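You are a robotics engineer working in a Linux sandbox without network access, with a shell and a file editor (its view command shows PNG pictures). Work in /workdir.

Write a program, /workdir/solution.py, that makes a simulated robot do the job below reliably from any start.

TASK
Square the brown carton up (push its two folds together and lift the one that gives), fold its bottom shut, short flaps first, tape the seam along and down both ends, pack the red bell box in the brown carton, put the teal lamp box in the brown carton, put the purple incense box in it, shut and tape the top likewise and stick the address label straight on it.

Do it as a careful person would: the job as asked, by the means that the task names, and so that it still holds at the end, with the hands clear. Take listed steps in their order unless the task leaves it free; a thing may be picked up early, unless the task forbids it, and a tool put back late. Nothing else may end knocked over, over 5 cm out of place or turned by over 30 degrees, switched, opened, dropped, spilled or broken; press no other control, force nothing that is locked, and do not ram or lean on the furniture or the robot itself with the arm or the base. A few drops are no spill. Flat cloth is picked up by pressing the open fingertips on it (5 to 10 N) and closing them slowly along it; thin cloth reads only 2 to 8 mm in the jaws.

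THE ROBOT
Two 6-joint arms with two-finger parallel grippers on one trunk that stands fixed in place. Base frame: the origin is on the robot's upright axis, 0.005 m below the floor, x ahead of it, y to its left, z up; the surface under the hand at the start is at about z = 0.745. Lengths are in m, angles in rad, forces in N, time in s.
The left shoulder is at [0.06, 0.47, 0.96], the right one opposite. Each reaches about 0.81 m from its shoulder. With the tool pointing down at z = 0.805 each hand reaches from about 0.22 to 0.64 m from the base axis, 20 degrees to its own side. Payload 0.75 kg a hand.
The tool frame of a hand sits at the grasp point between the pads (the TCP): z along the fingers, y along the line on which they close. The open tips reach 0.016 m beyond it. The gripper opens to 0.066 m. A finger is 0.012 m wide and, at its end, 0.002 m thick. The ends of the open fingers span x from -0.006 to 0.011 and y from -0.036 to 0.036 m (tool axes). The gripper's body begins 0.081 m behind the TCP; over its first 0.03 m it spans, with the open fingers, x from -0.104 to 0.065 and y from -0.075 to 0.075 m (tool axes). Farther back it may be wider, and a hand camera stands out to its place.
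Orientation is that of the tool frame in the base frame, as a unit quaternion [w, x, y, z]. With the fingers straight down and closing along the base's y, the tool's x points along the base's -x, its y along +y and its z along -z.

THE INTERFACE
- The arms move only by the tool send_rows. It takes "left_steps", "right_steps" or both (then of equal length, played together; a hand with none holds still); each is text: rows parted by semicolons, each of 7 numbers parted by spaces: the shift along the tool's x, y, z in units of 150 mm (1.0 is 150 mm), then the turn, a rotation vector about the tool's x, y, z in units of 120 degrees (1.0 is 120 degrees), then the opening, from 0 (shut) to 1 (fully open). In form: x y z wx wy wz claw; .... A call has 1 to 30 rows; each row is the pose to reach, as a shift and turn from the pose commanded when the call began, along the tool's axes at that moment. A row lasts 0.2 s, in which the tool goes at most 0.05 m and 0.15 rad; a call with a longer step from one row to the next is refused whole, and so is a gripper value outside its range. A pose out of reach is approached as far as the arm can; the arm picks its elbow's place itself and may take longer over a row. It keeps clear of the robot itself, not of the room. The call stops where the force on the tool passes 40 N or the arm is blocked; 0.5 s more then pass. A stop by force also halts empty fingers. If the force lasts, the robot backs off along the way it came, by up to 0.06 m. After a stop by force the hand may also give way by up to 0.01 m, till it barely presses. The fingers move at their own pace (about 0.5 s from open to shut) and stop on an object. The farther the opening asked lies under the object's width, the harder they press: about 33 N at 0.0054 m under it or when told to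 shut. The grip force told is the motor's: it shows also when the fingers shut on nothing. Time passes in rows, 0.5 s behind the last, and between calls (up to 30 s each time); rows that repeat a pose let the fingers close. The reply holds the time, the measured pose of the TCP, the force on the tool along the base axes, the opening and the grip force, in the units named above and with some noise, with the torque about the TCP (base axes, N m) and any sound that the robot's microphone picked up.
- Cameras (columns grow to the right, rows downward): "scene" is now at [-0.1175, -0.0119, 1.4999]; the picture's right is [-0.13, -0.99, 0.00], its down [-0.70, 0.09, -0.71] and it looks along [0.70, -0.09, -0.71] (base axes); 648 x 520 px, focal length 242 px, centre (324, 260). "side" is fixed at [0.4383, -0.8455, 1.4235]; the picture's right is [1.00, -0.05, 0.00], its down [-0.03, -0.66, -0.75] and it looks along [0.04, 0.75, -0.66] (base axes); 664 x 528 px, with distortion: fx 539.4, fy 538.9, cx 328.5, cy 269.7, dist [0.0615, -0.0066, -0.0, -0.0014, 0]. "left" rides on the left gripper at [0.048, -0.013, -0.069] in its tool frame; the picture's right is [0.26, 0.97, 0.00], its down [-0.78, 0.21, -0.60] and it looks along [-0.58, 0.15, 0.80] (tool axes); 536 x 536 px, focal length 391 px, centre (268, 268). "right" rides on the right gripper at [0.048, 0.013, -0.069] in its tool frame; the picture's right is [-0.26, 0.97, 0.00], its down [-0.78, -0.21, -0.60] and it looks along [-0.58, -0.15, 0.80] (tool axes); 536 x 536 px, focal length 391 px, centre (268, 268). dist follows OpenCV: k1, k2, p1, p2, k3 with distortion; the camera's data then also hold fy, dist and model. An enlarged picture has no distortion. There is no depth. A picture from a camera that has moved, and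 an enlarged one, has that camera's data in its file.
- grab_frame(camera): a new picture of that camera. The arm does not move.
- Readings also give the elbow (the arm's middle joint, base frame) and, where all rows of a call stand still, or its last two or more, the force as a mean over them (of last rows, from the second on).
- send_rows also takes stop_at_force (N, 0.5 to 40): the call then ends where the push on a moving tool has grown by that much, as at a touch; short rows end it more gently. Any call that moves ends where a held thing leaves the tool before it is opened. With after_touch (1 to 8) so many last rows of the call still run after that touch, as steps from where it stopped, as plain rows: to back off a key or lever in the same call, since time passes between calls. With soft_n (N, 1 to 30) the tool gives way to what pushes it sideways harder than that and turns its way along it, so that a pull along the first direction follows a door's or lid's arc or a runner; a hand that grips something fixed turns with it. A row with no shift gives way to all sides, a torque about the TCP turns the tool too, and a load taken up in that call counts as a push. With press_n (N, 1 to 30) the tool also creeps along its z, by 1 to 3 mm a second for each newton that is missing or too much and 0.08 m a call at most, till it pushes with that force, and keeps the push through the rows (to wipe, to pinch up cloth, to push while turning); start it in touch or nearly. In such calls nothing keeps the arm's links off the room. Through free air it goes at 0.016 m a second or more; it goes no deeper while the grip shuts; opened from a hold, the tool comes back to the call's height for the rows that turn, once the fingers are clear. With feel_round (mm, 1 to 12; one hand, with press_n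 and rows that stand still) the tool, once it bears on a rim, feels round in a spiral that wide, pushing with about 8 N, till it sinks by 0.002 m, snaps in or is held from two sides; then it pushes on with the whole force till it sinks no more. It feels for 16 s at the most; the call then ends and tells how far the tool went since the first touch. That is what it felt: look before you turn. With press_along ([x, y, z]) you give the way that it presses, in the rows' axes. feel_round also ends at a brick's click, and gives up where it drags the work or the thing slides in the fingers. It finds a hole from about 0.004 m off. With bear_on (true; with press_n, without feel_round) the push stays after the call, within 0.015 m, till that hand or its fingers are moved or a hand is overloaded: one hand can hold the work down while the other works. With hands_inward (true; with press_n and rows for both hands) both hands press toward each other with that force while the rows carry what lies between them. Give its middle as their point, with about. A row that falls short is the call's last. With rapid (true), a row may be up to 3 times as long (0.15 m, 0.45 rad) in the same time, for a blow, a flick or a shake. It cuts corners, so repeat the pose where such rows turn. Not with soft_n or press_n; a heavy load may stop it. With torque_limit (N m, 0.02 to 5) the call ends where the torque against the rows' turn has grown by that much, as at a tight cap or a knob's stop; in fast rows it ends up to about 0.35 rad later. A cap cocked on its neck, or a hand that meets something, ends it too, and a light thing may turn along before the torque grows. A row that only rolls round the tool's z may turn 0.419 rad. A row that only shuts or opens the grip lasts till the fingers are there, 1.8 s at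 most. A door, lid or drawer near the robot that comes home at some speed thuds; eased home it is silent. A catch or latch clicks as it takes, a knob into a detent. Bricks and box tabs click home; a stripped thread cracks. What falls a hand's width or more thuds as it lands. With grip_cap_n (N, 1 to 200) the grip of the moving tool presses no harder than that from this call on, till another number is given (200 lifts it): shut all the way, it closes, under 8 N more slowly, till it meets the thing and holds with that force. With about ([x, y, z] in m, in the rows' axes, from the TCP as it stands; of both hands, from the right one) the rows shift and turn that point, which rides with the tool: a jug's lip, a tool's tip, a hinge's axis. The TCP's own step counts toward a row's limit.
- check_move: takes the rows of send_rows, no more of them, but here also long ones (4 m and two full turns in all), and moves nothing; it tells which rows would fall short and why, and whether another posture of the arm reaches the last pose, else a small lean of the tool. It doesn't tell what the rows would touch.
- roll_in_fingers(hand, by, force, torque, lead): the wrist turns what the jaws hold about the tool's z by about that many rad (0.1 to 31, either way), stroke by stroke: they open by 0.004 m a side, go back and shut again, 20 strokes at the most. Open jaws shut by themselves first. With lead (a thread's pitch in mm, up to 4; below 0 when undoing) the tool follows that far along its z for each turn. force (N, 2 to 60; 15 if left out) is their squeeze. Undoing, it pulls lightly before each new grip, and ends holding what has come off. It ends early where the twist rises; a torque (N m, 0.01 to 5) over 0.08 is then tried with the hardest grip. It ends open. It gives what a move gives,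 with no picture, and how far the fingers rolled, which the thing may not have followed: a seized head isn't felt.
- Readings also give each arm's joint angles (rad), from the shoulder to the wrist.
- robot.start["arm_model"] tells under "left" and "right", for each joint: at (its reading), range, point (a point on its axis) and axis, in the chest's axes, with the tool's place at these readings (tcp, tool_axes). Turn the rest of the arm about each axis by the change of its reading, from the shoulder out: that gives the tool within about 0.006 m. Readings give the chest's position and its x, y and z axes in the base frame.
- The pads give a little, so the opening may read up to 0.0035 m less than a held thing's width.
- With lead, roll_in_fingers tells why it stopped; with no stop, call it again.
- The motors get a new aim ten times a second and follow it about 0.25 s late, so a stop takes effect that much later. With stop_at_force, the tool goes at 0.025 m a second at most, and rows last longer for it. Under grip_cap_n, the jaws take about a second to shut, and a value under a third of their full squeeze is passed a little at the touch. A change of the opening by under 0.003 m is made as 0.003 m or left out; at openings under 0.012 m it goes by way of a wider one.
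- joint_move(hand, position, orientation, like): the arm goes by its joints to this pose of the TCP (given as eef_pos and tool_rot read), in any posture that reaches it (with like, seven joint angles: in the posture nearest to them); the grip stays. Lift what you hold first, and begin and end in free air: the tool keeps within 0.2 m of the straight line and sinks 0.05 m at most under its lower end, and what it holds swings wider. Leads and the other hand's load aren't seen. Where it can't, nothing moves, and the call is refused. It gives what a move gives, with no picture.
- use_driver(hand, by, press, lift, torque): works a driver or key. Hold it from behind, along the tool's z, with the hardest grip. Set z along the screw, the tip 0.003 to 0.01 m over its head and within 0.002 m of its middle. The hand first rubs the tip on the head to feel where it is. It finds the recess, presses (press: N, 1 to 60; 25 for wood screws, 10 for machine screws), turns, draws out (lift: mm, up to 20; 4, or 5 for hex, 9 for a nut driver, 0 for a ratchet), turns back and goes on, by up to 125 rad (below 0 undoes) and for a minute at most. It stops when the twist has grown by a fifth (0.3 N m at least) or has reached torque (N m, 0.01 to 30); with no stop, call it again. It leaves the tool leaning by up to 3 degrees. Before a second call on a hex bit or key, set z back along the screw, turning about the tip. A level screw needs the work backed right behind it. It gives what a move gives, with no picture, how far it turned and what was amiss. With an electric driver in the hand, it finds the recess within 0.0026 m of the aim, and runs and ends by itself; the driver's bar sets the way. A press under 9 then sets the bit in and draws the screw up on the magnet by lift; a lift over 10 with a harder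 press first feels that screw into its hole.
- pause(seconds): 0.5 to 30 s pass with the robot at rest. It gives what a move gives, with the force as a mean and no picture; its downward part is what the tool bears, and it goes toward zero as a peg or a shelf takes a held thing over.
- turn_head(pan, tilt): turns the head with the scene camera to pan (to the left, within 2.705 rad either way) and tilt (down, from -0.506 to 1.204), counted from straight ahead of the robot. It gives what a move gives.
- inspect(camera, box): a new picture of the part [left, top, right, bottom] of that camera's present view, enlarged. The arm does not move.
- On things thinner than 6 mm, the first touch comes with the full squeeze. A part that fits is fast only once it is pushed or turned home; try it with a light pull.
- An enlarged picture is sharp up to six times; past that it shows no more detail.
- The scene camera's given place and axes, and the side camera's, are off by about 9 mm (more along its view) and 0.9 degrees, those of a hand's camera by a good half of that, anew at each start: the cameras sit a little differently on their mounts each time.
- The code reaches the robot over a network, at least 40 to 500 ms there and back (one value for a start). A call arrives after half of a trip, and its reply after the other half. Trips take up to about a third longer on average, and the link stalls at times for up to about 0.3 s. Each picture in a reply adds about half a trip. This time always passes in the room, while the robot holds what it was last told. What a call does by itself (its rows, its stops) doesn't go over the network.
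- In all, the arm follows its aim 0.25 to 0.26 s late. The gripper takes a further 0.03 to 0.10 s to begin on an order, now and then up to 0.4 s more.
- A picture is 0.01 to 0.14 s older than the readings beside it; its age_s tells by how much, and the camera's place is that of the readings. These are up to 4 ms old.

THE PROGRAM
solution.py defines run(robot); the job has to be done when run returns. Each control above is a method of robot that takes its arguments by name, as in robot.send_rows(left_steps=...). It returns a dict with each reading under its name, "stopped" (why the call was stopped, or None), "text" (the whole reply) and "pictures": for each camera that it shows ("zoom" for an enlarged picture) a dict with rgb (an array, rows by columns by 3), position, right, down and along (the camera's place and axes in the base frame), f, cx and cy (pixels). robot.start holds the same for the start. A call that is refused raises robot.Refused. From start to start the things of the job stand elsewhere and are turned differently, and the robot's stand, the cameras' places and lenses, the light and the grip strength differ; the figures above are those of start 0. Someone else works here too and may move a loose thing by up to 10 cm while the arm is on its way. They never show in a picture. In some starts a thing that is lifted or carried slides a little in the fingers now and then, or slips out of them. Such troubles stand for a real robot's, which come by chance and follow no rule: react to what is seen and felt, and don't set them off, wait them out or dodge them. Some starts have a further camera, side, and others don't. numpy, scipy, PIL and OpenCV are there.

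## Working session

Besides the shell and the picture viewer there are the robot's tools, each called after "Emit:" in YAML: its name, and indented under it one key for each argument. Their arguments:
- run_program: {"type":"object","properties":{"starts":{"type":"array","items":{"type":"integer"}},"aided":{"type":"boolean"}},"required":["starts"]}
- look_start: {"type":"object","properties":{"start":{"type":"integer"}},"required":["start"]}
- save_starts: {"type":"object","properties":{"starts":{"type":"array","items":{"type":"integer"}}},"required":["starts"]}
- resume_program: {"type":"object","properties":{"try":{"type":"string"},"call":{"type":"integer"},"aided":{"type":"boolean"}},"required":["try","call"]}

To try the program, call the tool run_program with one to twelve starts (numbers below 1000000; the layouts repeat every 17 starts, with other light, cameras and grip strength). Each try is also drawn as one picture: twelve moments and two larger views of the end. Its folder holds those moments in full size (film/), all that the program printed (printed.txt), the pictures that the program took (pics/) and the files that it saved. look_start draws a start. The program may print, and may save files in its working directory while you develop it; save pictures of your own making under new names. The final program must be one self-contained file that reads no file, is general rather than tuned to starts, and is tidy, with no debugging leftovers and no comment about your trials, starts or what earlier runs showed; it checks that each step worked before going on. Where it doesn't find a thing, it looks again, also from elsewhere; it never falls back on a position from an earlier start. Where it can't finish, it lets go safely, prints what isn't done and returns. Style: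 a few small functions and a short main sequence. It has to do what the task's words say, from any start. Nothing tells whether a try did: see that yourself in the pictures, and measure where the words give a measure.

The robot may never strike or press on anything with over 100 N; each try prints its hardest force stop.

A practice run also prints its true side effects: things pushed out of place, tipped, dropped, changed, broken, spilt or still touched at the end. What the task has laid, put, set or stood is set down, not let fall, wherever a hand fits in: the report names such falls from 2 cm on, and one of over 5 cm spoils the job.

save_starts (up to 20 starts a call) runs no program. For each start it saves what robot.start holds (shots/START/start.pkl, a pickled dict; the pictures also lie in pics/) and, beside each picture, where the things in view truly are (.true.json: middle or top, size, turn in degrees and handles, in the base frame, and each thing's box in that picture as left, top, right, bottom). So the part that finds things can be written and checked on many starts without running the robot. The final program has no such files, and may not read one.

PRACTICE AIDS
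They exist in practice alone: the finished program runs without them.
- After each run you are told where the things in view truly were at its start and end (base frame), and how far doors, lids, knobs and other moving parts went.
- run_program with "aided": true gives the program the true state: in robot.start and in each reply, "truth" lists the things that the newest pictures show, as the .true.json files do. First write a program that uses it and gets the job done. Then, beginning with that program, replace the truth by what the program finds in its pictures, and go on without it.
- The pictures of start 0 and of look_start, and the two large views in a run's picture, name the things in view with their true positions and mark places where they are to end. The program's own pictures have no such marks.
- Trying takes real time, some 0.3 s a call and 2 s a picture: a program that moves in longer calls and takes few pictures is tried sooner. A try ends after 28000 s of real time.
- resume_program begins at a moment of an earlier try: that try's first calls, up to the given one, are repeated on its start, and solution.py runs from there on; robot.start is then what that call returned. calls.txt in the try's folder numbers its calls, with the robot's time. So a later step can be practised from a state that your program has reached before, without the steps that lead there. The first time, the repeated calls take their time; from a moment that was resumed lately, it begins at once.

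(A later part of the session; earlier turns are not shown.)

```bash
cd /workdir; ls; wc -l dev/*.py; ls runs 2>/dev/null | tail -8; cat dev/stub.py; cat dev/rec.py
```

```text
brief.sh
dev
mont.py
pics
runs
shots
show.sh
solution.py
start0
    16 dev/calfit.py
    21 dev/calfit2.py
   480 dev/core.py
   266 dev/core_v1.py
   103 dev/dbg.py
    25 dev/diag.py
    15 dev/dry.py
    10 dev/ed.py
    12 dev/fk.py
    16 dev/handview.py
    85 dev/kin.py
     7 dev/kp.py
    19 dev/layouts.py
   111 dev/lib.py
    28 dev/ortho.py
    56 dev/plan.py
    60 dev/pnp.py
   126 dev/rec.py
    37 dev/servo.py
    21 dev/servofit.py
   333 dev/sight.py
   302 dev/sight_v1.py
   583 dev/stages.py
   158 dev/stages_v1.py
     3 dev/stub.py
  2893 total
088_start45
089_start34
090_start34
091_start36
092_start35
092_start36
092_start40
092_start45
import sys; sys.path.insert(0,'/workdir/dev')
from rec import *
def run(robot): drive(robot)
"""Record / replay robot replies, stage-wise resume (practice only)."""
import pickle,os,time,copy,traceback,glob,sys
import numpy as np
from stages import *
import sight,stages,core
np.set_printoptions(precision=4, suppress=True, linewidth=200)
def log(*a):
    with open('log.txt','a') as f: print(*a,file=f)
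class Rec:
    def __init__(s,robot,n=0):
        s.robot,s.start,s.Refused,s.n,s.truth=robot,robot.start,robot.Refused,n,{}; s.f=open('replies.pkl','wb'); s.keep('start',{},s.start)
    def keep(s,name,k,r):
        if s.f: pickle.dump((name,k,r),s.f); s.f.flush()
        s.time=r.get('time_s',getattr(s,'time',0))
        for t in r.get('truth') or []: s.truth[t['name']]=dict(t,n=s.n)
    time=0
    def __getattr__(s,name):
        if name.startswith('_'): raise AttributeError(name)
        def f(**k):
            try: r=getattr(s.robot,name)(**k)
            except s.Refused as e: log(f'[{s.n}] REFUSED',name,e); raise
            s.n+=1; s.keep(name,k,r)
            extra=[l for l in r['text'].split('\n') if not l.startswith(('left_','right_','chest','head pan','time_s','left joints allow','right joints allow','taken','stops so far','stopped in')) and 'of its own' not in l]
            if extra and all('heard: rip' in x and 'snap' not in x for x in extra) and not r['stopped']: extra=[]
            if extra or r['stopped']: log(f'[{s.n}] {where()}:',r['stopped'] or '',*extra)
            if 'left_eef_pos' in r:
                with open('trace.txt','a') as g: print(s.n,round(s.time),where(),*[f"| {a[0]} F{np.round(r[a+'_wrist_force']).astype(int)} w{r[a+'_width']*1000:.0f}" for a in ('left','right')],s.parts(),file=g)
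            return r
        return f
    def parts(s):
        c=s.truth.get('brown carton')
        return (f"{c['centre']} y{c['yaw']} t{c['tilt']} " if c and c['n']==s.n else '')+' '.join(''.join(w[0] for w in k.split()[2:])+f"={t['now']:.0f}" for k,t in sorted(s.truth.items()) if 'now' in t and t['n']==s.n and abs(t['now'])>1.5 and k[13:] not in('back wall','right wall'))
def where():
    return '/'.join(f'{x.name}:{x.lineno}' for x in [x for x in traceback.extract_stack() if 'stages' in x.filename and x.name[0]!='<'][-1:])
class Tape:
    Refused=KeyError
    def __init__(s,run):
        s.all=[]; f=open(f'/workdir/runs/{run}/replies.pkl','rb')
        try:
            while 1: s.all.append(pickle.load(f))
        except EOFError: pass
        s.start=s.all[0][2]; s.i=0
    def __getattr__(s,name):
        if name.startswith('_'): raise AttributeError(name)
        def f(**k):
            pic=lambda n:n in('inspect','grab_frame')
            if pic(name):
                s.i+=1
                while not pic(s.all[s.i][0]): s.i+=1
                return s.all[s.i][2]
            while s.i+1<len(s.all) and not pic(s.all[s.i+1][0]): s.i+=1
            return next(r for n,_,r in s.all[s.i::-1] if not pic(n))
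        return f
def az(P): return np.degrees(np.arctan2(P.R[1,0],P.R[0,0]))
def draw(view,blocks,hiders,name,edges=None):
    im=np.ascontiguousarray(view.rgb[...,::-1]); o,sp,n=outline(view,blocks,hiders)
    for p in view.pixels(on_blocks(blocks,o,sp)): cv2.circle(im,tuple((p*16).astype(int).tolist()),10,(255,0,0),-1,cv2.LINE_AA,4)
    os.makedirs(os.path.dirname(name),exist_ok=True); cv2.imwrite(name,im)
def instrument(R):
    rf,fd,ch=sight.refine,Worker.find,Body.choose; last={}
    def refine(view,shape,*a):
        out=rf(view,shape,*a); last['s']=last.get('s',[])+[round(float(out[1]),2)]
        if len(a[3])<6: draw(view,shape(*out[0]),a[2],f'p/{R.n:03d}.png')
        return out
    def find(b,name,shape,guess,*a,**k):
        if not b.robot: return fd(b,name,shape,guess,*a,**k)
        last['s']=[]
        try: out=fd(b,name,shape,guess,*a,**k)
        except Failed: log(f'[{R.n}] NOT FOUND',name,last['s']); raise
        P=out[0]; d=P.within(guess); t=R.truth.get({'tape gun':'red tape gun','tape gun in the hand':'red tape gun'}.get(name,'brown carton' if 'carton' in name else name)); err=''
        if t and t['n']>=R.n-2:
            G=getattr(b,'gauge',BASE); c=G.at(*np.ravel(t.get('handles') or t['centre'])); e=P.p-c
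            if 'standing' in name:
                far=WIDE*rot(Z,out[1])@X+[0,CARD/2,0]; e=min((P.at(*s*far[:2],-HALF)-c for s in(1,-1)),key=norm)
            err=f"err{(e*1000).round().astype(int)[:3 if 'hand' in name or 'standing' in name else 2]} {(az(P)-az(G)-t['yaw']+45)%90-45:.0f}"
        log(f'[{R.n}] {name}',last['s'],f'moved{(d.p*1000).round().astype(int)[:2]} {az(d):.0f}',*[round(float(x),3 if x<1 else 1) for x in out[1:]],err,R.parts().split(' t')[-1] if 'carton' in name else '')
        return out
    def choose(b,step,options):
        t=time.process_time(); o=ch(b,step,options)
        if b.robot:
            P=o if isinstance(o,Place) else None
            log('   chose',getattr(step,'func',step).__name__,(P.within(b.board).p[:2].round(2),round(az(P.within(b.board))),'az',round(az(P))) if P else [x for x in o if not isinstance(x,Place)] if isinstance(o,tuple) else o,'room',round(1000*b.rehearse(step,o)),f'cpu {time.process_time()-t:.0f}')
        return o
    def calibrate(b,mat):
        M=sight.calibrate(b,mat); c=R.truth.get('brown carton')
        if c:
            w=R.truth.get('brown carton right wall'); d=np.subtract(w['centre'],c['centre']) if w else rot(Z,c['yaw'])@X
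            b.gauge=M@BASE.within(Place(np.r_[c['centre'][:2],M.p[2]],rot(Z,np.degrees(np.arctan2(d[1],d[0]))))); log('   gauge',((M.p-c['centre']+.00175*Z)*1000).round(1),round(az(b.gauge),2),(1000*b.left.stand).round(),(1000*b.right.stand).round())
        return M
    rl=stages.roll
    def roll(b,*rows):
        n=rl(b,*rows)
        if b.robot and (n or len(rows[-1])>4): log(f'[{R.n}] rips',n,gun_truth(b,R))
        return n
    stages.roll=roll
    sight.refine,Worker.find,Body.choose,stages.calibrate=refine,find,choose,calibrate
STEPS=['survey','square','set_square','fold_flaps','take_gun','lay_tape','return_gun','turn_upright','pack','fold_flaps','take_gun','lay_tape','return_gun','stick_label']
def state_file(robot):
    t=robot.start.get('time_s',1e9); s=os.getcwd().split('_')[-1]
    if t<1: return None
    return min(sorted(glob.glob(f'/workdir/runs/*_{s}/state_*_t*.pkl'))[::-1],key=lambda f:abs(float(f[:-4].split('_t')[-1])-t))
def drive(robot,last=99):
    resume=state_file(robot)
    if resume: log('resume',resume[14:],robot.start.get('time_s'))
    if resume:
        k,n,state=pickle.load(open(resume,'rb')); R=Rec(robot,n); instrument(R)
        b=Worker.__new__(Worker); b.angle=2; b.__dict__.update(state); b.robot=R; b.blocks.update(gun_blocks(b.gun) if 'gun' in b.blocks and 'roll' not in b.blocks else {})
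    else: k=0; R=Rec(robot); instrument(R); b=Worker(R)
    for i in range(k,min(last+1,len(STEPS))):
        pickle.dump((i,R.n,{a:v for a,v in b.__dict__.items() if a!='robot'}),open(f'state_{i}_{R.n}_t{R.time:.1f}.pkl','wb'))
        log(f'== {i} {STEPS[i]} call {R.n} t={R.time:.0f}')
        try: getattr(stages,STEPS[i])(b)
        except Exception as e:
            log('FAILED',repr(e),' < '.join(f'{x.name}:{x.lineno}' for x in traceback.extract_tb(e.__traceback__)[::-1] if 'rec.py' not in x.filename),R.parts()); break
        b.wait(0.5)
    else: pickle.dump((i+1,R.n,{a:v for a,v in b.__dict__.items() if a!='robot'}),open(f'state_{i+1}_{R.n}_t{R.time:.1f}.pkl','wb')); log(f'== end call {R.n} t={R.time:.0f}')
    return b
def restore(robot):
    k,n,state=pickle.load(open(state_file(robot),'rb')); R=Rec(robot,n); instrument(R)
    b=Worker.__new__(Worker); b.__dict__.update(state); b.robot=R; return b,R
def gun_truth(b,R):
    """true roller place/swing in the carton's axes, and what the arm believes"""
    t=R.truth['red tape gun']; G,top=b.gauge,b.top; h=(G.at(*t['handles'][0])-top.p)@top.R; d=(G.at(*t['centre'])-top.p)@top.R-h; a=np.arctan2(d[0],-d[2])-np.arctan2(17,93.5)
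    q=h+.234*np.array([np.sin(a),0,-np.cos(a)])-.033*np.array([np.cos(a),0,np.sin(a)]); q[1]+=2.5*(d[1]-.0005)
    P=(b.right.pose@b.right.gun); g=P.shifted(*ROLLER).within(top); f=lambda x:','.join(str(round(1000*y)) for y in x)
    return f"fk {f(g.p)} {np.degrees(np.arctan2(g.u[0],-g.u[2])):.0f} true {f(q)} {np.degrees(a):.0f} dh {f(h-P.within(top).p)} F{f(b.right.force/1000)}"
```

```bash
cd /workdir; cat dev/core.py
```

```text
import copy
import itertools
import re
from contextlib import suppress
from functools import partial
from typing import NamedTuple

import cv2
import numpy as np
from scipy.optimize import least_squares
from scipy.spatial.transform import Rotation

X, Y, Z = np.eye(3)


class Failed(Exception):
    """A step of the job could not be done."""


# ---------------------------------------------------------------- geometry

def norm(v):
    return np.linalg.norm(v, axis=-1)


def unit(v):
    return np.asarray(v, float) / norm(v)[..., None]


def turn(vector):
    vector = np.array(vector, float)
    return Rotation.from_rotvec(vector.reshape(-1, 3)).as_matrix().reshape(*vector.shape, 3)


def rot(axis, degrees):
    return turn(unit(axis) * np.radians(degrees))


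def rotvec(R):
    return Rotation.from_matrix(R).as_rotvec()


def frame(z, y):
    """Tool axes with the fingers along z that close along y."""
    z = unit(z)
    y = unit(y - z * (y @ z))
    return np.column_stack([np.cross(y, z), y, z])


def aimed(direction, pitch):
    """Tool axes that point along a level direction, pitch degrees downward, with level jaws."""
    side = np.cross(Z, direction)
    return rot(side, pitch) @ frame(direction, side)


class Place(NamedTuple):
    """Where a thing is. For things on the table u points to the right and v away from the robot."""
    p: np.ndarray
    R: np.ndarray
    u = property(lambda self: self.R[:, 0])
    v = property(lambda self: self.R[:, 1])

    def at(self, u, v, w=0.0):
        return self.p + self.R @ [u, v, w]

    def shifted(self, u, v, w=0.0, yaw=0.0):
        return Place(self.at(u, v, w), self.R @ rot(Z, yaw))

    def turned(self, axis, degrees):
        return Place(self.p, self.R @ rot(axis, degrees))

    def nudged(self, change):
        """This place shifted and turned (by a rotation vector) along its own axes."""
        return Place(self.at(*change[:3]), self.R @ turn(change[3:]))

    def __matmul__(self, inner):
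        return Place(self.at(*inner.p), self.R @ inner.R)

    def within(self, outer):
        return Place((self.p - outer.p) @ outer.R, outer.R.T @ self.R)

    def block(self, low, high):
        """The block that spans low to high in this place's axes."""
        return self.at(*np.add(low, high) / 2), self.R, np.subtract(high, low) / 2


BASE = Place(np.zeros(3), np.eye(3))


def clearance(centres, radii, blocks):
    """The least gap between balls (by rows of a path) and blocks."""
    middles, axes, halves = map(np.array, zip(*blocks))
    outside = np.abs(np.einsum("nkbi,bij->nkbj", centres[:, :, None] - middles, axes)) - halves
    gaps = norm(np.maximum(outside, 0)) + np.minimum(outside.max(axis=-1), 0)
    return (gaps - radii[:, None]).min(axis=(1, 2))


# ---------------------------------------------------------------- arms

UPPER, FORE, HAND = np.array([0.06, 0, 0.3]), 0.3, 0.1997
TOOL = np.array([[0, 0, 1], [0, 1, 0], [-1, 0, 0.0]])
LOWEST = np.array([-3.054, -1.815, 0.035, -3.054, -1.832, -3.054])
HIGHEST = np.array([3.054, 1.221, 3.106, 3.054, 2.199, 3.054])
NEAREST, FARTHEST = 0.135, 0.599
PARKED = np.array([0.2, -0.2, 1.6, 0, 1.1, 0])
JAWS = 0.066
FAST, STEADY, SLOW = 0.025, 0.012, 0.006
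# A joint comes to rest off its command by its sag (linear in the levers of elbow,
# wrist, hand and camera) and by its friction, which grows with that sag.
SAG = np.array([[0, 0, 0, 0], [0.0334, -0.0033, 0.0276, -0.0035], [0, -0.0027, 0.028, -0.0077],
                [0, 0, 0.0728, 0.0118], [0, 0, 0.0233, 0.0118], [0, 0, 0, 0.025]])
BIAS = np.array([0, 0.0078, -0.0025, 0, 0, 0])
FRICTION = np.array([0.0028, 0.0107, 0.0053, 0.0032, 0.0043, 0.0038])
LOAD_FRICTION = np.array([0, 0.593, 0.384, 0, 0, 0])
STIFFNESS = np.array([170, 170, 300, 60, 150, 18.0])
# The hand as balls (x, y, z, radius) in the tool's axes: fingers, rail, cameras, wrist.
HAND_BALLS = np.array(
    [[x, side * y, z, r] for x, y, z, r in [(0.003, 0.002, 0.012, 0.005), (0.003, 0.008, -0.012, 0.012),
                                            (-0.008, 0.016, -0.045, 0.013), (0.016, 0.016, -0.045, 0.013),
                                            (-0.008, 0.063, -0.088, 0.014), (0.013, 0.063, -0.088, 0.014),
                                            (0.003, 0.025, -0.095, 0.025)] for side in (1, -1)]
    + [[0.054, 0.015, -0.08, 0.013], [0.054, -0.015, -0.08, 0.013], [-0.08, 0, -0.105, 0.026],
       [-0.045, 0, -0.115, 0.025], [0, 0, -0.135, 0.035], [0, 0, -0.2, 0.04]])


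class Way(NamedTuple):
    """A waypoint: true tool pose, opening on the way there, force to press with and metres a row."""
    p: np.ndarray
    R: np.ndarray
    grip: float
    pace: float = FAST
    push: np.ndarray = np.zeros(3)

    def moved(self, shift, pace=FAST):
        return Way(self.p + shift, self.R, self.grip, pace)


def tips(point, R, grip, pace=FAST, push=np.zeros(3), finger=0):
    """The waypoint that puts the fingertips' middle (or one finger, +1 or -1) on a point."""
    return Way(point - R @ [0.003, finger * grip * JAWS / 2, 0.016], R, grip, pace, push)


def rows_between(a, b):
    return int(np.ceil(max(norm(b.p - a.p) / b.pace, norm(rotvec(a.R.T @ b.R)) / (0.04 + 4 * b.pace), 1e-6)))


def between(a, b, rows):
    """Places, axes and pushes from waypoint a (left out) to b."""
    share = np.arange(1, rows + 1)[:, None] / rows
    return a.p + share * (b.p - a.p), a.R @ turn(share * rotvec(a.R.T @ b.R)), a.push + share * (b.push - a.push)


class Arm:
    """One arm: its true pose, and the commands that bring it to a true pose."""
    shoulder = property(lambda self: self.stand + [0.06, 0.47 * self.side, 0.96])

    def __init__(self, name, reply):
        self.name = name
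        self.side = 1 if name == "left" else -1
        self.signs = np.array([-self.side, 1, 1, -self.side, 1, -self.side])
        self.offsets, self.stand = np.zeros(6), np.zeros(3)
        self.weight, self.load = 0.0, np.zeros((0, 4))
        self.grip = self.held = min(1.0, reply[name + "_width"] / JAWS)
        self.read(reply)
        self.halt()

    def read(self, reply):
        w, x, y, z = reply[self.name + "_tool_rot"]
        self.told = Place(self.stand + reply[self.name + "_eef_pos"], Rotation.from_quat([x, y, z, w]).as_matrix())
        self.q = np.delete(reply[self.name + "_joint angles"], 2) * self.signs
        if abs(self.q[4]) > 0.1:
            self.q = self.angles(self.told.p[None], self.told.R[None], self.q)[0]
        self.width = reply[self.name + "_width"]
        self.force = np.array(reply[self.name + "_wrist_force"])

    def halt(self):
        """Aim at staying where the arm is."""
        self.target, self.heading = self.q + self.offsets, np.zeros(6)
        self.aim, = self.commands(self.target[None], np.zeros((1, 3)))

    def reach(self, p, R):
        return norm(p - HAND * R[..., 2] - self.shoulder)

    @property
    def pose(self):
        return Place(*self.chain(self.q + self.offsets)[:2])

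    @property
    def lag(self):
        return self.pose.p - self.goal.p

    @property
    def goal(self):
        return Way(*self.chain(self.target)[:2], self.grip, FAST, self.push)

    def chain(self, q):
        """Tool place and axes, each joint's axis, the elbow and the wrist at joint angles q."""
        q = np.moveaxis(q, -1, 0)[..., None]
        waist = turn(q[0] * Z)
        elbow = self.shoulder + waist @ turn(q[1] * Y) @ UPPER
        fore = waist @ turn((q[1] + q[2] - np.pi / 2) * Y)
        wrist = elbow + FORE * fore[..., 0]
        rolled = fore @ turn(q[3] * X)
        hand = rolled @ turn(q[4] * Y) @ turn(q[5] * X)
        axes = [waist[..., 2], waist[..., 1], waist[..., 1], fore[..., 0], rolled[..., 1], hand[..., 0]]
        return wrist + HAND * hand[..., 0], hand @ TOOL, np.stack(axes, axis=-2), elbow, wrist

    def angles(self, p, R, before):
        """The joint angles along a path of tool poses, going on from the angles before."""
        wrist = p - HAND * R[..., 2] - self.shoulder
        upper, bend = norm(UPPER), np.arctan2(UPPER[0], UPPER[2])
        far = np.clip(norm(wrist), 0.02, upper + FORE - 1e-6)
        waist = np.arctan2(wrist[:, 1], wrist[:, 0])
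        lift = np.arctan2(norm(wrist[:, :2]), wrist[:, 2]) - bend
        lift -= np.arccos((upper ** 2 + far ** 2 - FORE ** 2) / (2 * upper * far))
        elbow = np.pi + bend - np.arccos((upper ** 2 + FORE ** 2 - far ** 2) / (2 * upper * FORE))
        M = turn(np.outer(np.pi / 2 - lift - elbow, Y)) @ turn(np.outer(-waist, Z)) @ R @ TOOL.T
        plain = np.arctan2(M[:, 1, 0], -M[:, 2, 0])
        roll = np.unwrap(np.r_[before[3], plain], period=np.pi)[1:]
        tilt = np.arccos(np.clip(M[:, 0, 0], -1, 1)) * np.cos(roll - plain)
        spin = np.unwrap(np.r_[before[5], np.arctan2(M[:, 0, 1], M[:, 0, 2]) + roll - plain])[1:]
        return np.column_stack([waist, lift, elbow, roll, tilt, spin])

    def room(self, p, R, q):
        """How far a path stays from the ends of the arm's reach and joints, in metres (a radian as 0.1)."""
        reach, motors = self.reach(p, R), q - self.offsets
        jerk = np.abs(np.diff(q, axis=0, prepend=q[:1])).max()
        return min(FARTHEST - 0.01 * self.weight - reach.max(), reach.min() - NEAREST, 0.1 * (0.9 - jerk),
                   0.1 * np.minimum(motors - LOWEST, HIGHEST - motors).min() - 0.003)

    def posture(self, ways):
        """The joint angles at the first waypoint from which the arm follows them all best."""
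        parts = [between(a, b, rows_between(a, b)) for a, b in zip(ways[:1] + ways, ways)]
        p, R, _ = map(np.concatenate, zip(*parts))
        paths = [self.angles(p, R, [0, 0, 0, roll, 0, 0]) for roll in (-np.pi / 2, np.pi / 2)]
        return max(paths, key=lambda q: min(self.room(p, R, q), 0.02) - 0.001 * norm(q[0] - self.target))[0]

    def balls(self, q, loaded=True):
        """Balls round the hand, its load and the forearm along a joint path."""
        p, R, _, elbow, wrist = self.chain(q)
        balls = np.vstack([HAND_BALLS, self.load[:None if loaded else 0]])
        balls[:8, 1] += np.sign(balls[:8, 1]) * self.grip * JAWS / 2
        forearm = wrist[:, None] + np.linspace(0.2, 1, 5)[:, None] * (elbow - wrist)[:, None]
        return np.hstack([p[:, None] + balls[:, :3] @ R.transpose(0, 2, 1), forearm]), np.r_[balls[:, 3], [0.035] * 5]

    def commands(self, q, push):
        """The poses to ask for so that the true joints follow q and the tool presses with push."""
        p, R, axes, elbow, wrist = self.chain(q)
        shoulder = np.broadcast_to(self.shoulder, p.shape)
        joints = np.stack([shoulder, shoulder, elbow, wrist, wrist, wrist], axis=1)
        levers = [spot[:, None] - joints for spot in (elbow, wrist, wrist + 0.1 * R[..., 2])] + [-0.1 * R[:, None, :, 0]]
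        sag = sum(share * np.cross(lever, axes)[..., 2] for share, lever in zip(SAG.T, levers))
        effort = (np.cross(axes, p[:, None] - joints) * (push + self.weight * Z)[:, None]).sum(axis=-1) / STIFFNESS
        headings = []
        for change in np.diff(q, axis=0, prepend=self.target[None]):
            self.heading = np.clip(self.heading + change / 0.002, -1, 1)
            headings.append(self.heading)
        self.target, self.push = q[-1], push[-1]
        friction = np.array(headings) * (FRICTION + LOAD_FRICTION * np.abs(sag))
        asked = q - self.offsets - sag - BIAS + effort + friction
        return list(map(Place, *self.chain(asked)[:2]))


class Body:
    """The robot with both arms. Without a robot it only rehearses and notes the room that it had."""
    arms = property(lambda self: (self.left, self.right))

    def __init__(self, robot):
        self.robot = robot
        self.left, self.right = Arm("left", robot.start), Arm("right", robot.start)
        self.blocks = {"platform": BASE.block((-0.5, -0.6, 0), (0.175, 0.6, 0.833)),
                       "mast": BASE.block((-0.3, -0.1, 0), (-0.06, 0.1, 1.6)),
                       "left shoulder": BASE.block((0, 0.41, 0), (0.12, 0.53, 0.98)),
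                       "right shoulder": BASE.block((0, -0.53, 0), (0.12, -0.41, 0.98))}
        self.work = []
        self.room, self.heard = np.inf, []

    def call(self, control, **arguments):
        reply = getattr(self.robot, control)(**arguments)
        self.heard += re.findall(r"\b(?:rip|snap)\b", reply["text"])
        if "left_eef_pos" in reply:
            self.left.read(reply)
            self.right.read(reply)
        return reply

    def check(self, holds, trouble):
        if self.robot and not holds:
            raise Failed(trouble)

    def forget(self, *names):
        self.blocks = {name: block for name, block in self.blocks.items() if name not in names}

    def other(self, arm):
        return self.left if arm is self.right else self.right

    def rehearse(self, step, *arguments):
        """The least room, in metres, that the arms would have in a step; below zero it cannot be done."""
        double = copy.copy(self)
        double.robot, double.room, double.blocks = None, np.inf, dict(self.blocks)
        double.left, double.right = copy.copy(self.left), copy.copy(self.right)
        with suppress(Failed):
            step(double, *arguments)
        return double.room

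    def choose(self, step, options):
        """The first of the options that leaves ample room in a step, or else the one that leaves most."""
        best, widest = None, -0.003
        for option in options:
            room = self.rehearse(step, option)
            if room > widest:
                best, widest = option, room
            if widest > 0.012:
                break
        if best is None:
            self.room = -1
            raise Failed("there is no place where the arms can work")
        return best

    def best(self, step, options):
        return step(self, self.choose(step, options))

    def insist(self, arm, step, *arguments):
        """Do a step. Where a thing slips or the hand is stopped, let go, draw back and begin it again."""
        for _ in range(3 if self.robot else 0):
            with suppress(Failed):
                return step(self, *arguments)
            self.withdraw(arm)
        return step(self, *arguments)

    def withdraw(self, arm):
        arm.weight, arm.load = 0.0, np.zeros((0, 4))
        self.open(arm, min(1, max(arm.grip, arm.held) + 0.2))
        with suppress(Failed):
            self.go(arm, arm.goal.moved(0.04 * (Z - arm.goal.R[:, 2]), STEADY))
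        self.park(arm)

    def gaps(self, arm, q, working=False):
        """How far an arm stays from the things and the other arm along a joint path. At work its fingers may touch."""
        centres, radii = arm.balls(q)
        centres, radii, work = (centres[:, 4:], radii[4:], []) if working else (centres, radii, self.work)
        others, sizes = self.other(arm).balls(self.other(arm).target[None])
        apart = norm(centres[:, :, None] - others) - radii[:, None] - sizes
        return np.minimum(apart.min(axis=(1, 2)), clearance(centres, radii, [*self.blocks.values(), *work]))

    def route(self, arm, last):
        """A joint path to the angles last that keeps off the things, the work and the other arm."""
        first, chance = arm.target, np.random.default_rng(0)
        vias = first + np.sort(chance.random((1500, 2, 6)), axis=1) * (last - first)
        vias += chance.normal(size=(1500, 2, 6)) * chance.random((1500, 1, 1)) * [0.4, 0.7, 0.7, 0.2, 0.5, 0]
        vias = np.clip(vias, LOWEST + 0.2, HIGHEST - 0.2)
        plans = [np.array([first, last])] + [np.array([first, *via, last]) for via in vias]
        ends = self.gaps(arm, plans[0])
        paces = np.array([0.06, 0.06, 0.07, 0.11, 0.11, 0.13])
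        best, widest = None, -np.inf
        for plan in sorted(plans, key=lambda plan: norm(np.diff(plan, axis=0) / paces).sum()):
            q = np.vstack([np.linspace(a, b, int(norm((b - a) / paces)) + 2)[1:] for a, b in zip(plan, plan[1:])])
            rows = np.arange(len(q))
            wanted = np.minimum(0.03, np.minimum(ends[0] + 0.003 * rows, ends[1] + 0.003 * rows[::-1]) - 0.002)
            spare = min((self.gaps(arm, q) - wanted).min(), arm.room(*arm.chain(q)[:2], q) + 0.003)
            if spare > widest:
                best, widest = q, spare
            if spare >= 0:
                break
        if widest < -0.015:
            raise Failed(f"the {arm.name} arm finds no free way")
        return best

    def enter(self, arm, ways):
        """Go through free air to the first waypoint, in a posture that suits the others too."""
        last = arm.posture(ways)
        self.open(arm, ways[0].grip)
        self.allow(arm, ways[0].p[None], ways[0].R[None], last[None])
        self.swing(arm, last)

    def park(self, arm):
        self.swing(arm, PARKED * [-arm.side, 1, 1, 1, 1, 1])

    def swing(self, arm, last):
        if self.robot:
            q = self.route(arm, last)
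            self.send({arm: arm.commands(q, np.zeros((len(q), 3)))})
            self.settle(arm)
        arm.target = last

    def settle(self, arm):
        """Bring the motors to their aim by a joint move, since rows count from a command that drifts and that a stop resets."""
        x, y, z, w = Rotation.from_matrix(arm.aim.R).as_quat().tolist()
        with suppress(self.robot.Refused):
            self.call("joint_move", hand=arm.name, position=(arm.aim.p - arm.stand).tolist(), orientation=[w, x, y, z],
                      like=np.insert(arm.q * arm.signs, 2, 0).tolist())

    def allow(self, arm, p, R, q):
        room = arm.room(p, R, q)
        if not self.robot:
            gap = self.gaps(arm, q, working=True).min()
            self.room = room = min(self.room, room, max(gap, gap / 4))
        if room < -0.003:
            raise Failed(f"the {arm.name} hand cannot reach its work")

    def move(self, ways):
        """Lead the arms together through their lists of waypoints; the jaws change while they stand."""
        parts, last = {arm: [] for arm in ways}, {arm: arm.goal for arm in ways}
        for ends in zip(*ways.values()):
            ends = dict(zip(ways, ends))
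            for arm, end in ends.items():
                if end.grip != arm.grip:
                    self.follow(parts)
                    self.open(arm, end.grip)
            rows = max(rows_between(last[arm], ends[arm]) for arm in ways)
            for arm in ways:
                parts[arm].append(between(last[arm], ends[arm], rows))
            last = ends
        self.follow(parts)

    def go(self, arm, *ways):
        self.move({arm: ways})

    def together(self, pairs):
        self.move(dict(zip(self.arms, zip(*pairs))))

    def follow(self, parts):
        commands = {}
        for arm in filter(parts.get, parts):
            p, R, push = map(np.concatenate, zip(*parts[arm]))
            q = arm.angles(p, R, arm.target)
            self.allow(arm, p, R, q)
            commands[arm], parts[arm] = arm.commands(q, push), []
        if commands:
            self.send(commands)

    def open(self, arm, grip, force=200):
        if grip != arm.grip:
            arm.grip = grip
            self.send({arm: [arm.aim]}, grip_cap_n=force)
            arm.held = arm.width / JAWS

    def wait(self, seconds):
        if self.robot:
            self.call("pause", seconds=seconds)

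    def send(self, commands, **options):
        """Send the arms' commanded poses. Near full stretch friction reads as force, so there the arms go on after a stop."""
        rows, stops = cut_rows(commands) if self.robot else [], 0
        for arm in [] if self.robot else commands:
            arm.q = arm.target - arm.offsets
        while rows:
            for arm, poses in zip(commands, zip(*rows[:30])):
                numbers = [np.r_[(p - arm.aim.p) @ arm.aim.R / 0.15, np.degrees(rotvec(arm.aim.R.T @ R)) / 120, arm.grip]
                           for p, R in poses]
                options[arm.name + "_steps"] = ";".join(" ".join(f"{x:.5f}" for x in row) for row in numbers)
            stopped = self.call("send_rows", **options)["stopped"] or ""
            done = int((re.findall(r"row (\d+)", stopped) or [30])[0])
            for arm, pose in zip(commands, rows[:max(done, 1)][-1]):
                arm.aim = pose
            if stopped:
                stops += 1
                friction = "force" in stopped and any(arm.name in stopped and arm.reach(*arm.pose) > 0.5 for arm in self.arms)
                self.recover([] if "grip_cap_n" in options or friction and stops < 4 else commands)
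            rows = rows[done:]

    def recover(self, blocked):
        for arm in blocked:
            arm.halt()
        for arm in self.arms:
            self.settle(arm)
        self.check(not blocked, "a hand was stopped on its way")


def cut_rows(commands):
    """The arms' commanded poses in rows that the robot takes, and in short ones where an arm is nearly stretched."""
    def length(arm, a, b):
        stretch = abs(arm.reach(*a) - arm.reach(*b)) / max(0.002, 0.15 * (0.575 - 0.008 * arm.weight - arm.reach(*a)))
        return max(norm(b.p - a.p) / 0.048, norm(rotvec(a.R.T @ b.R)) / 0.147, stretch)

    rows, last = [], [arm.aim for arm in commands]
    for poses in zip(*commands.values()):
        n = 1 + int(max(map(length, commands, last, poses)))
        rows += zip(*[map(Place, *between(Way(*a, 0), Way(*b, 0), n)[:2]) for a, b in zip(last, poses)])
        last = poses
    return rows
```

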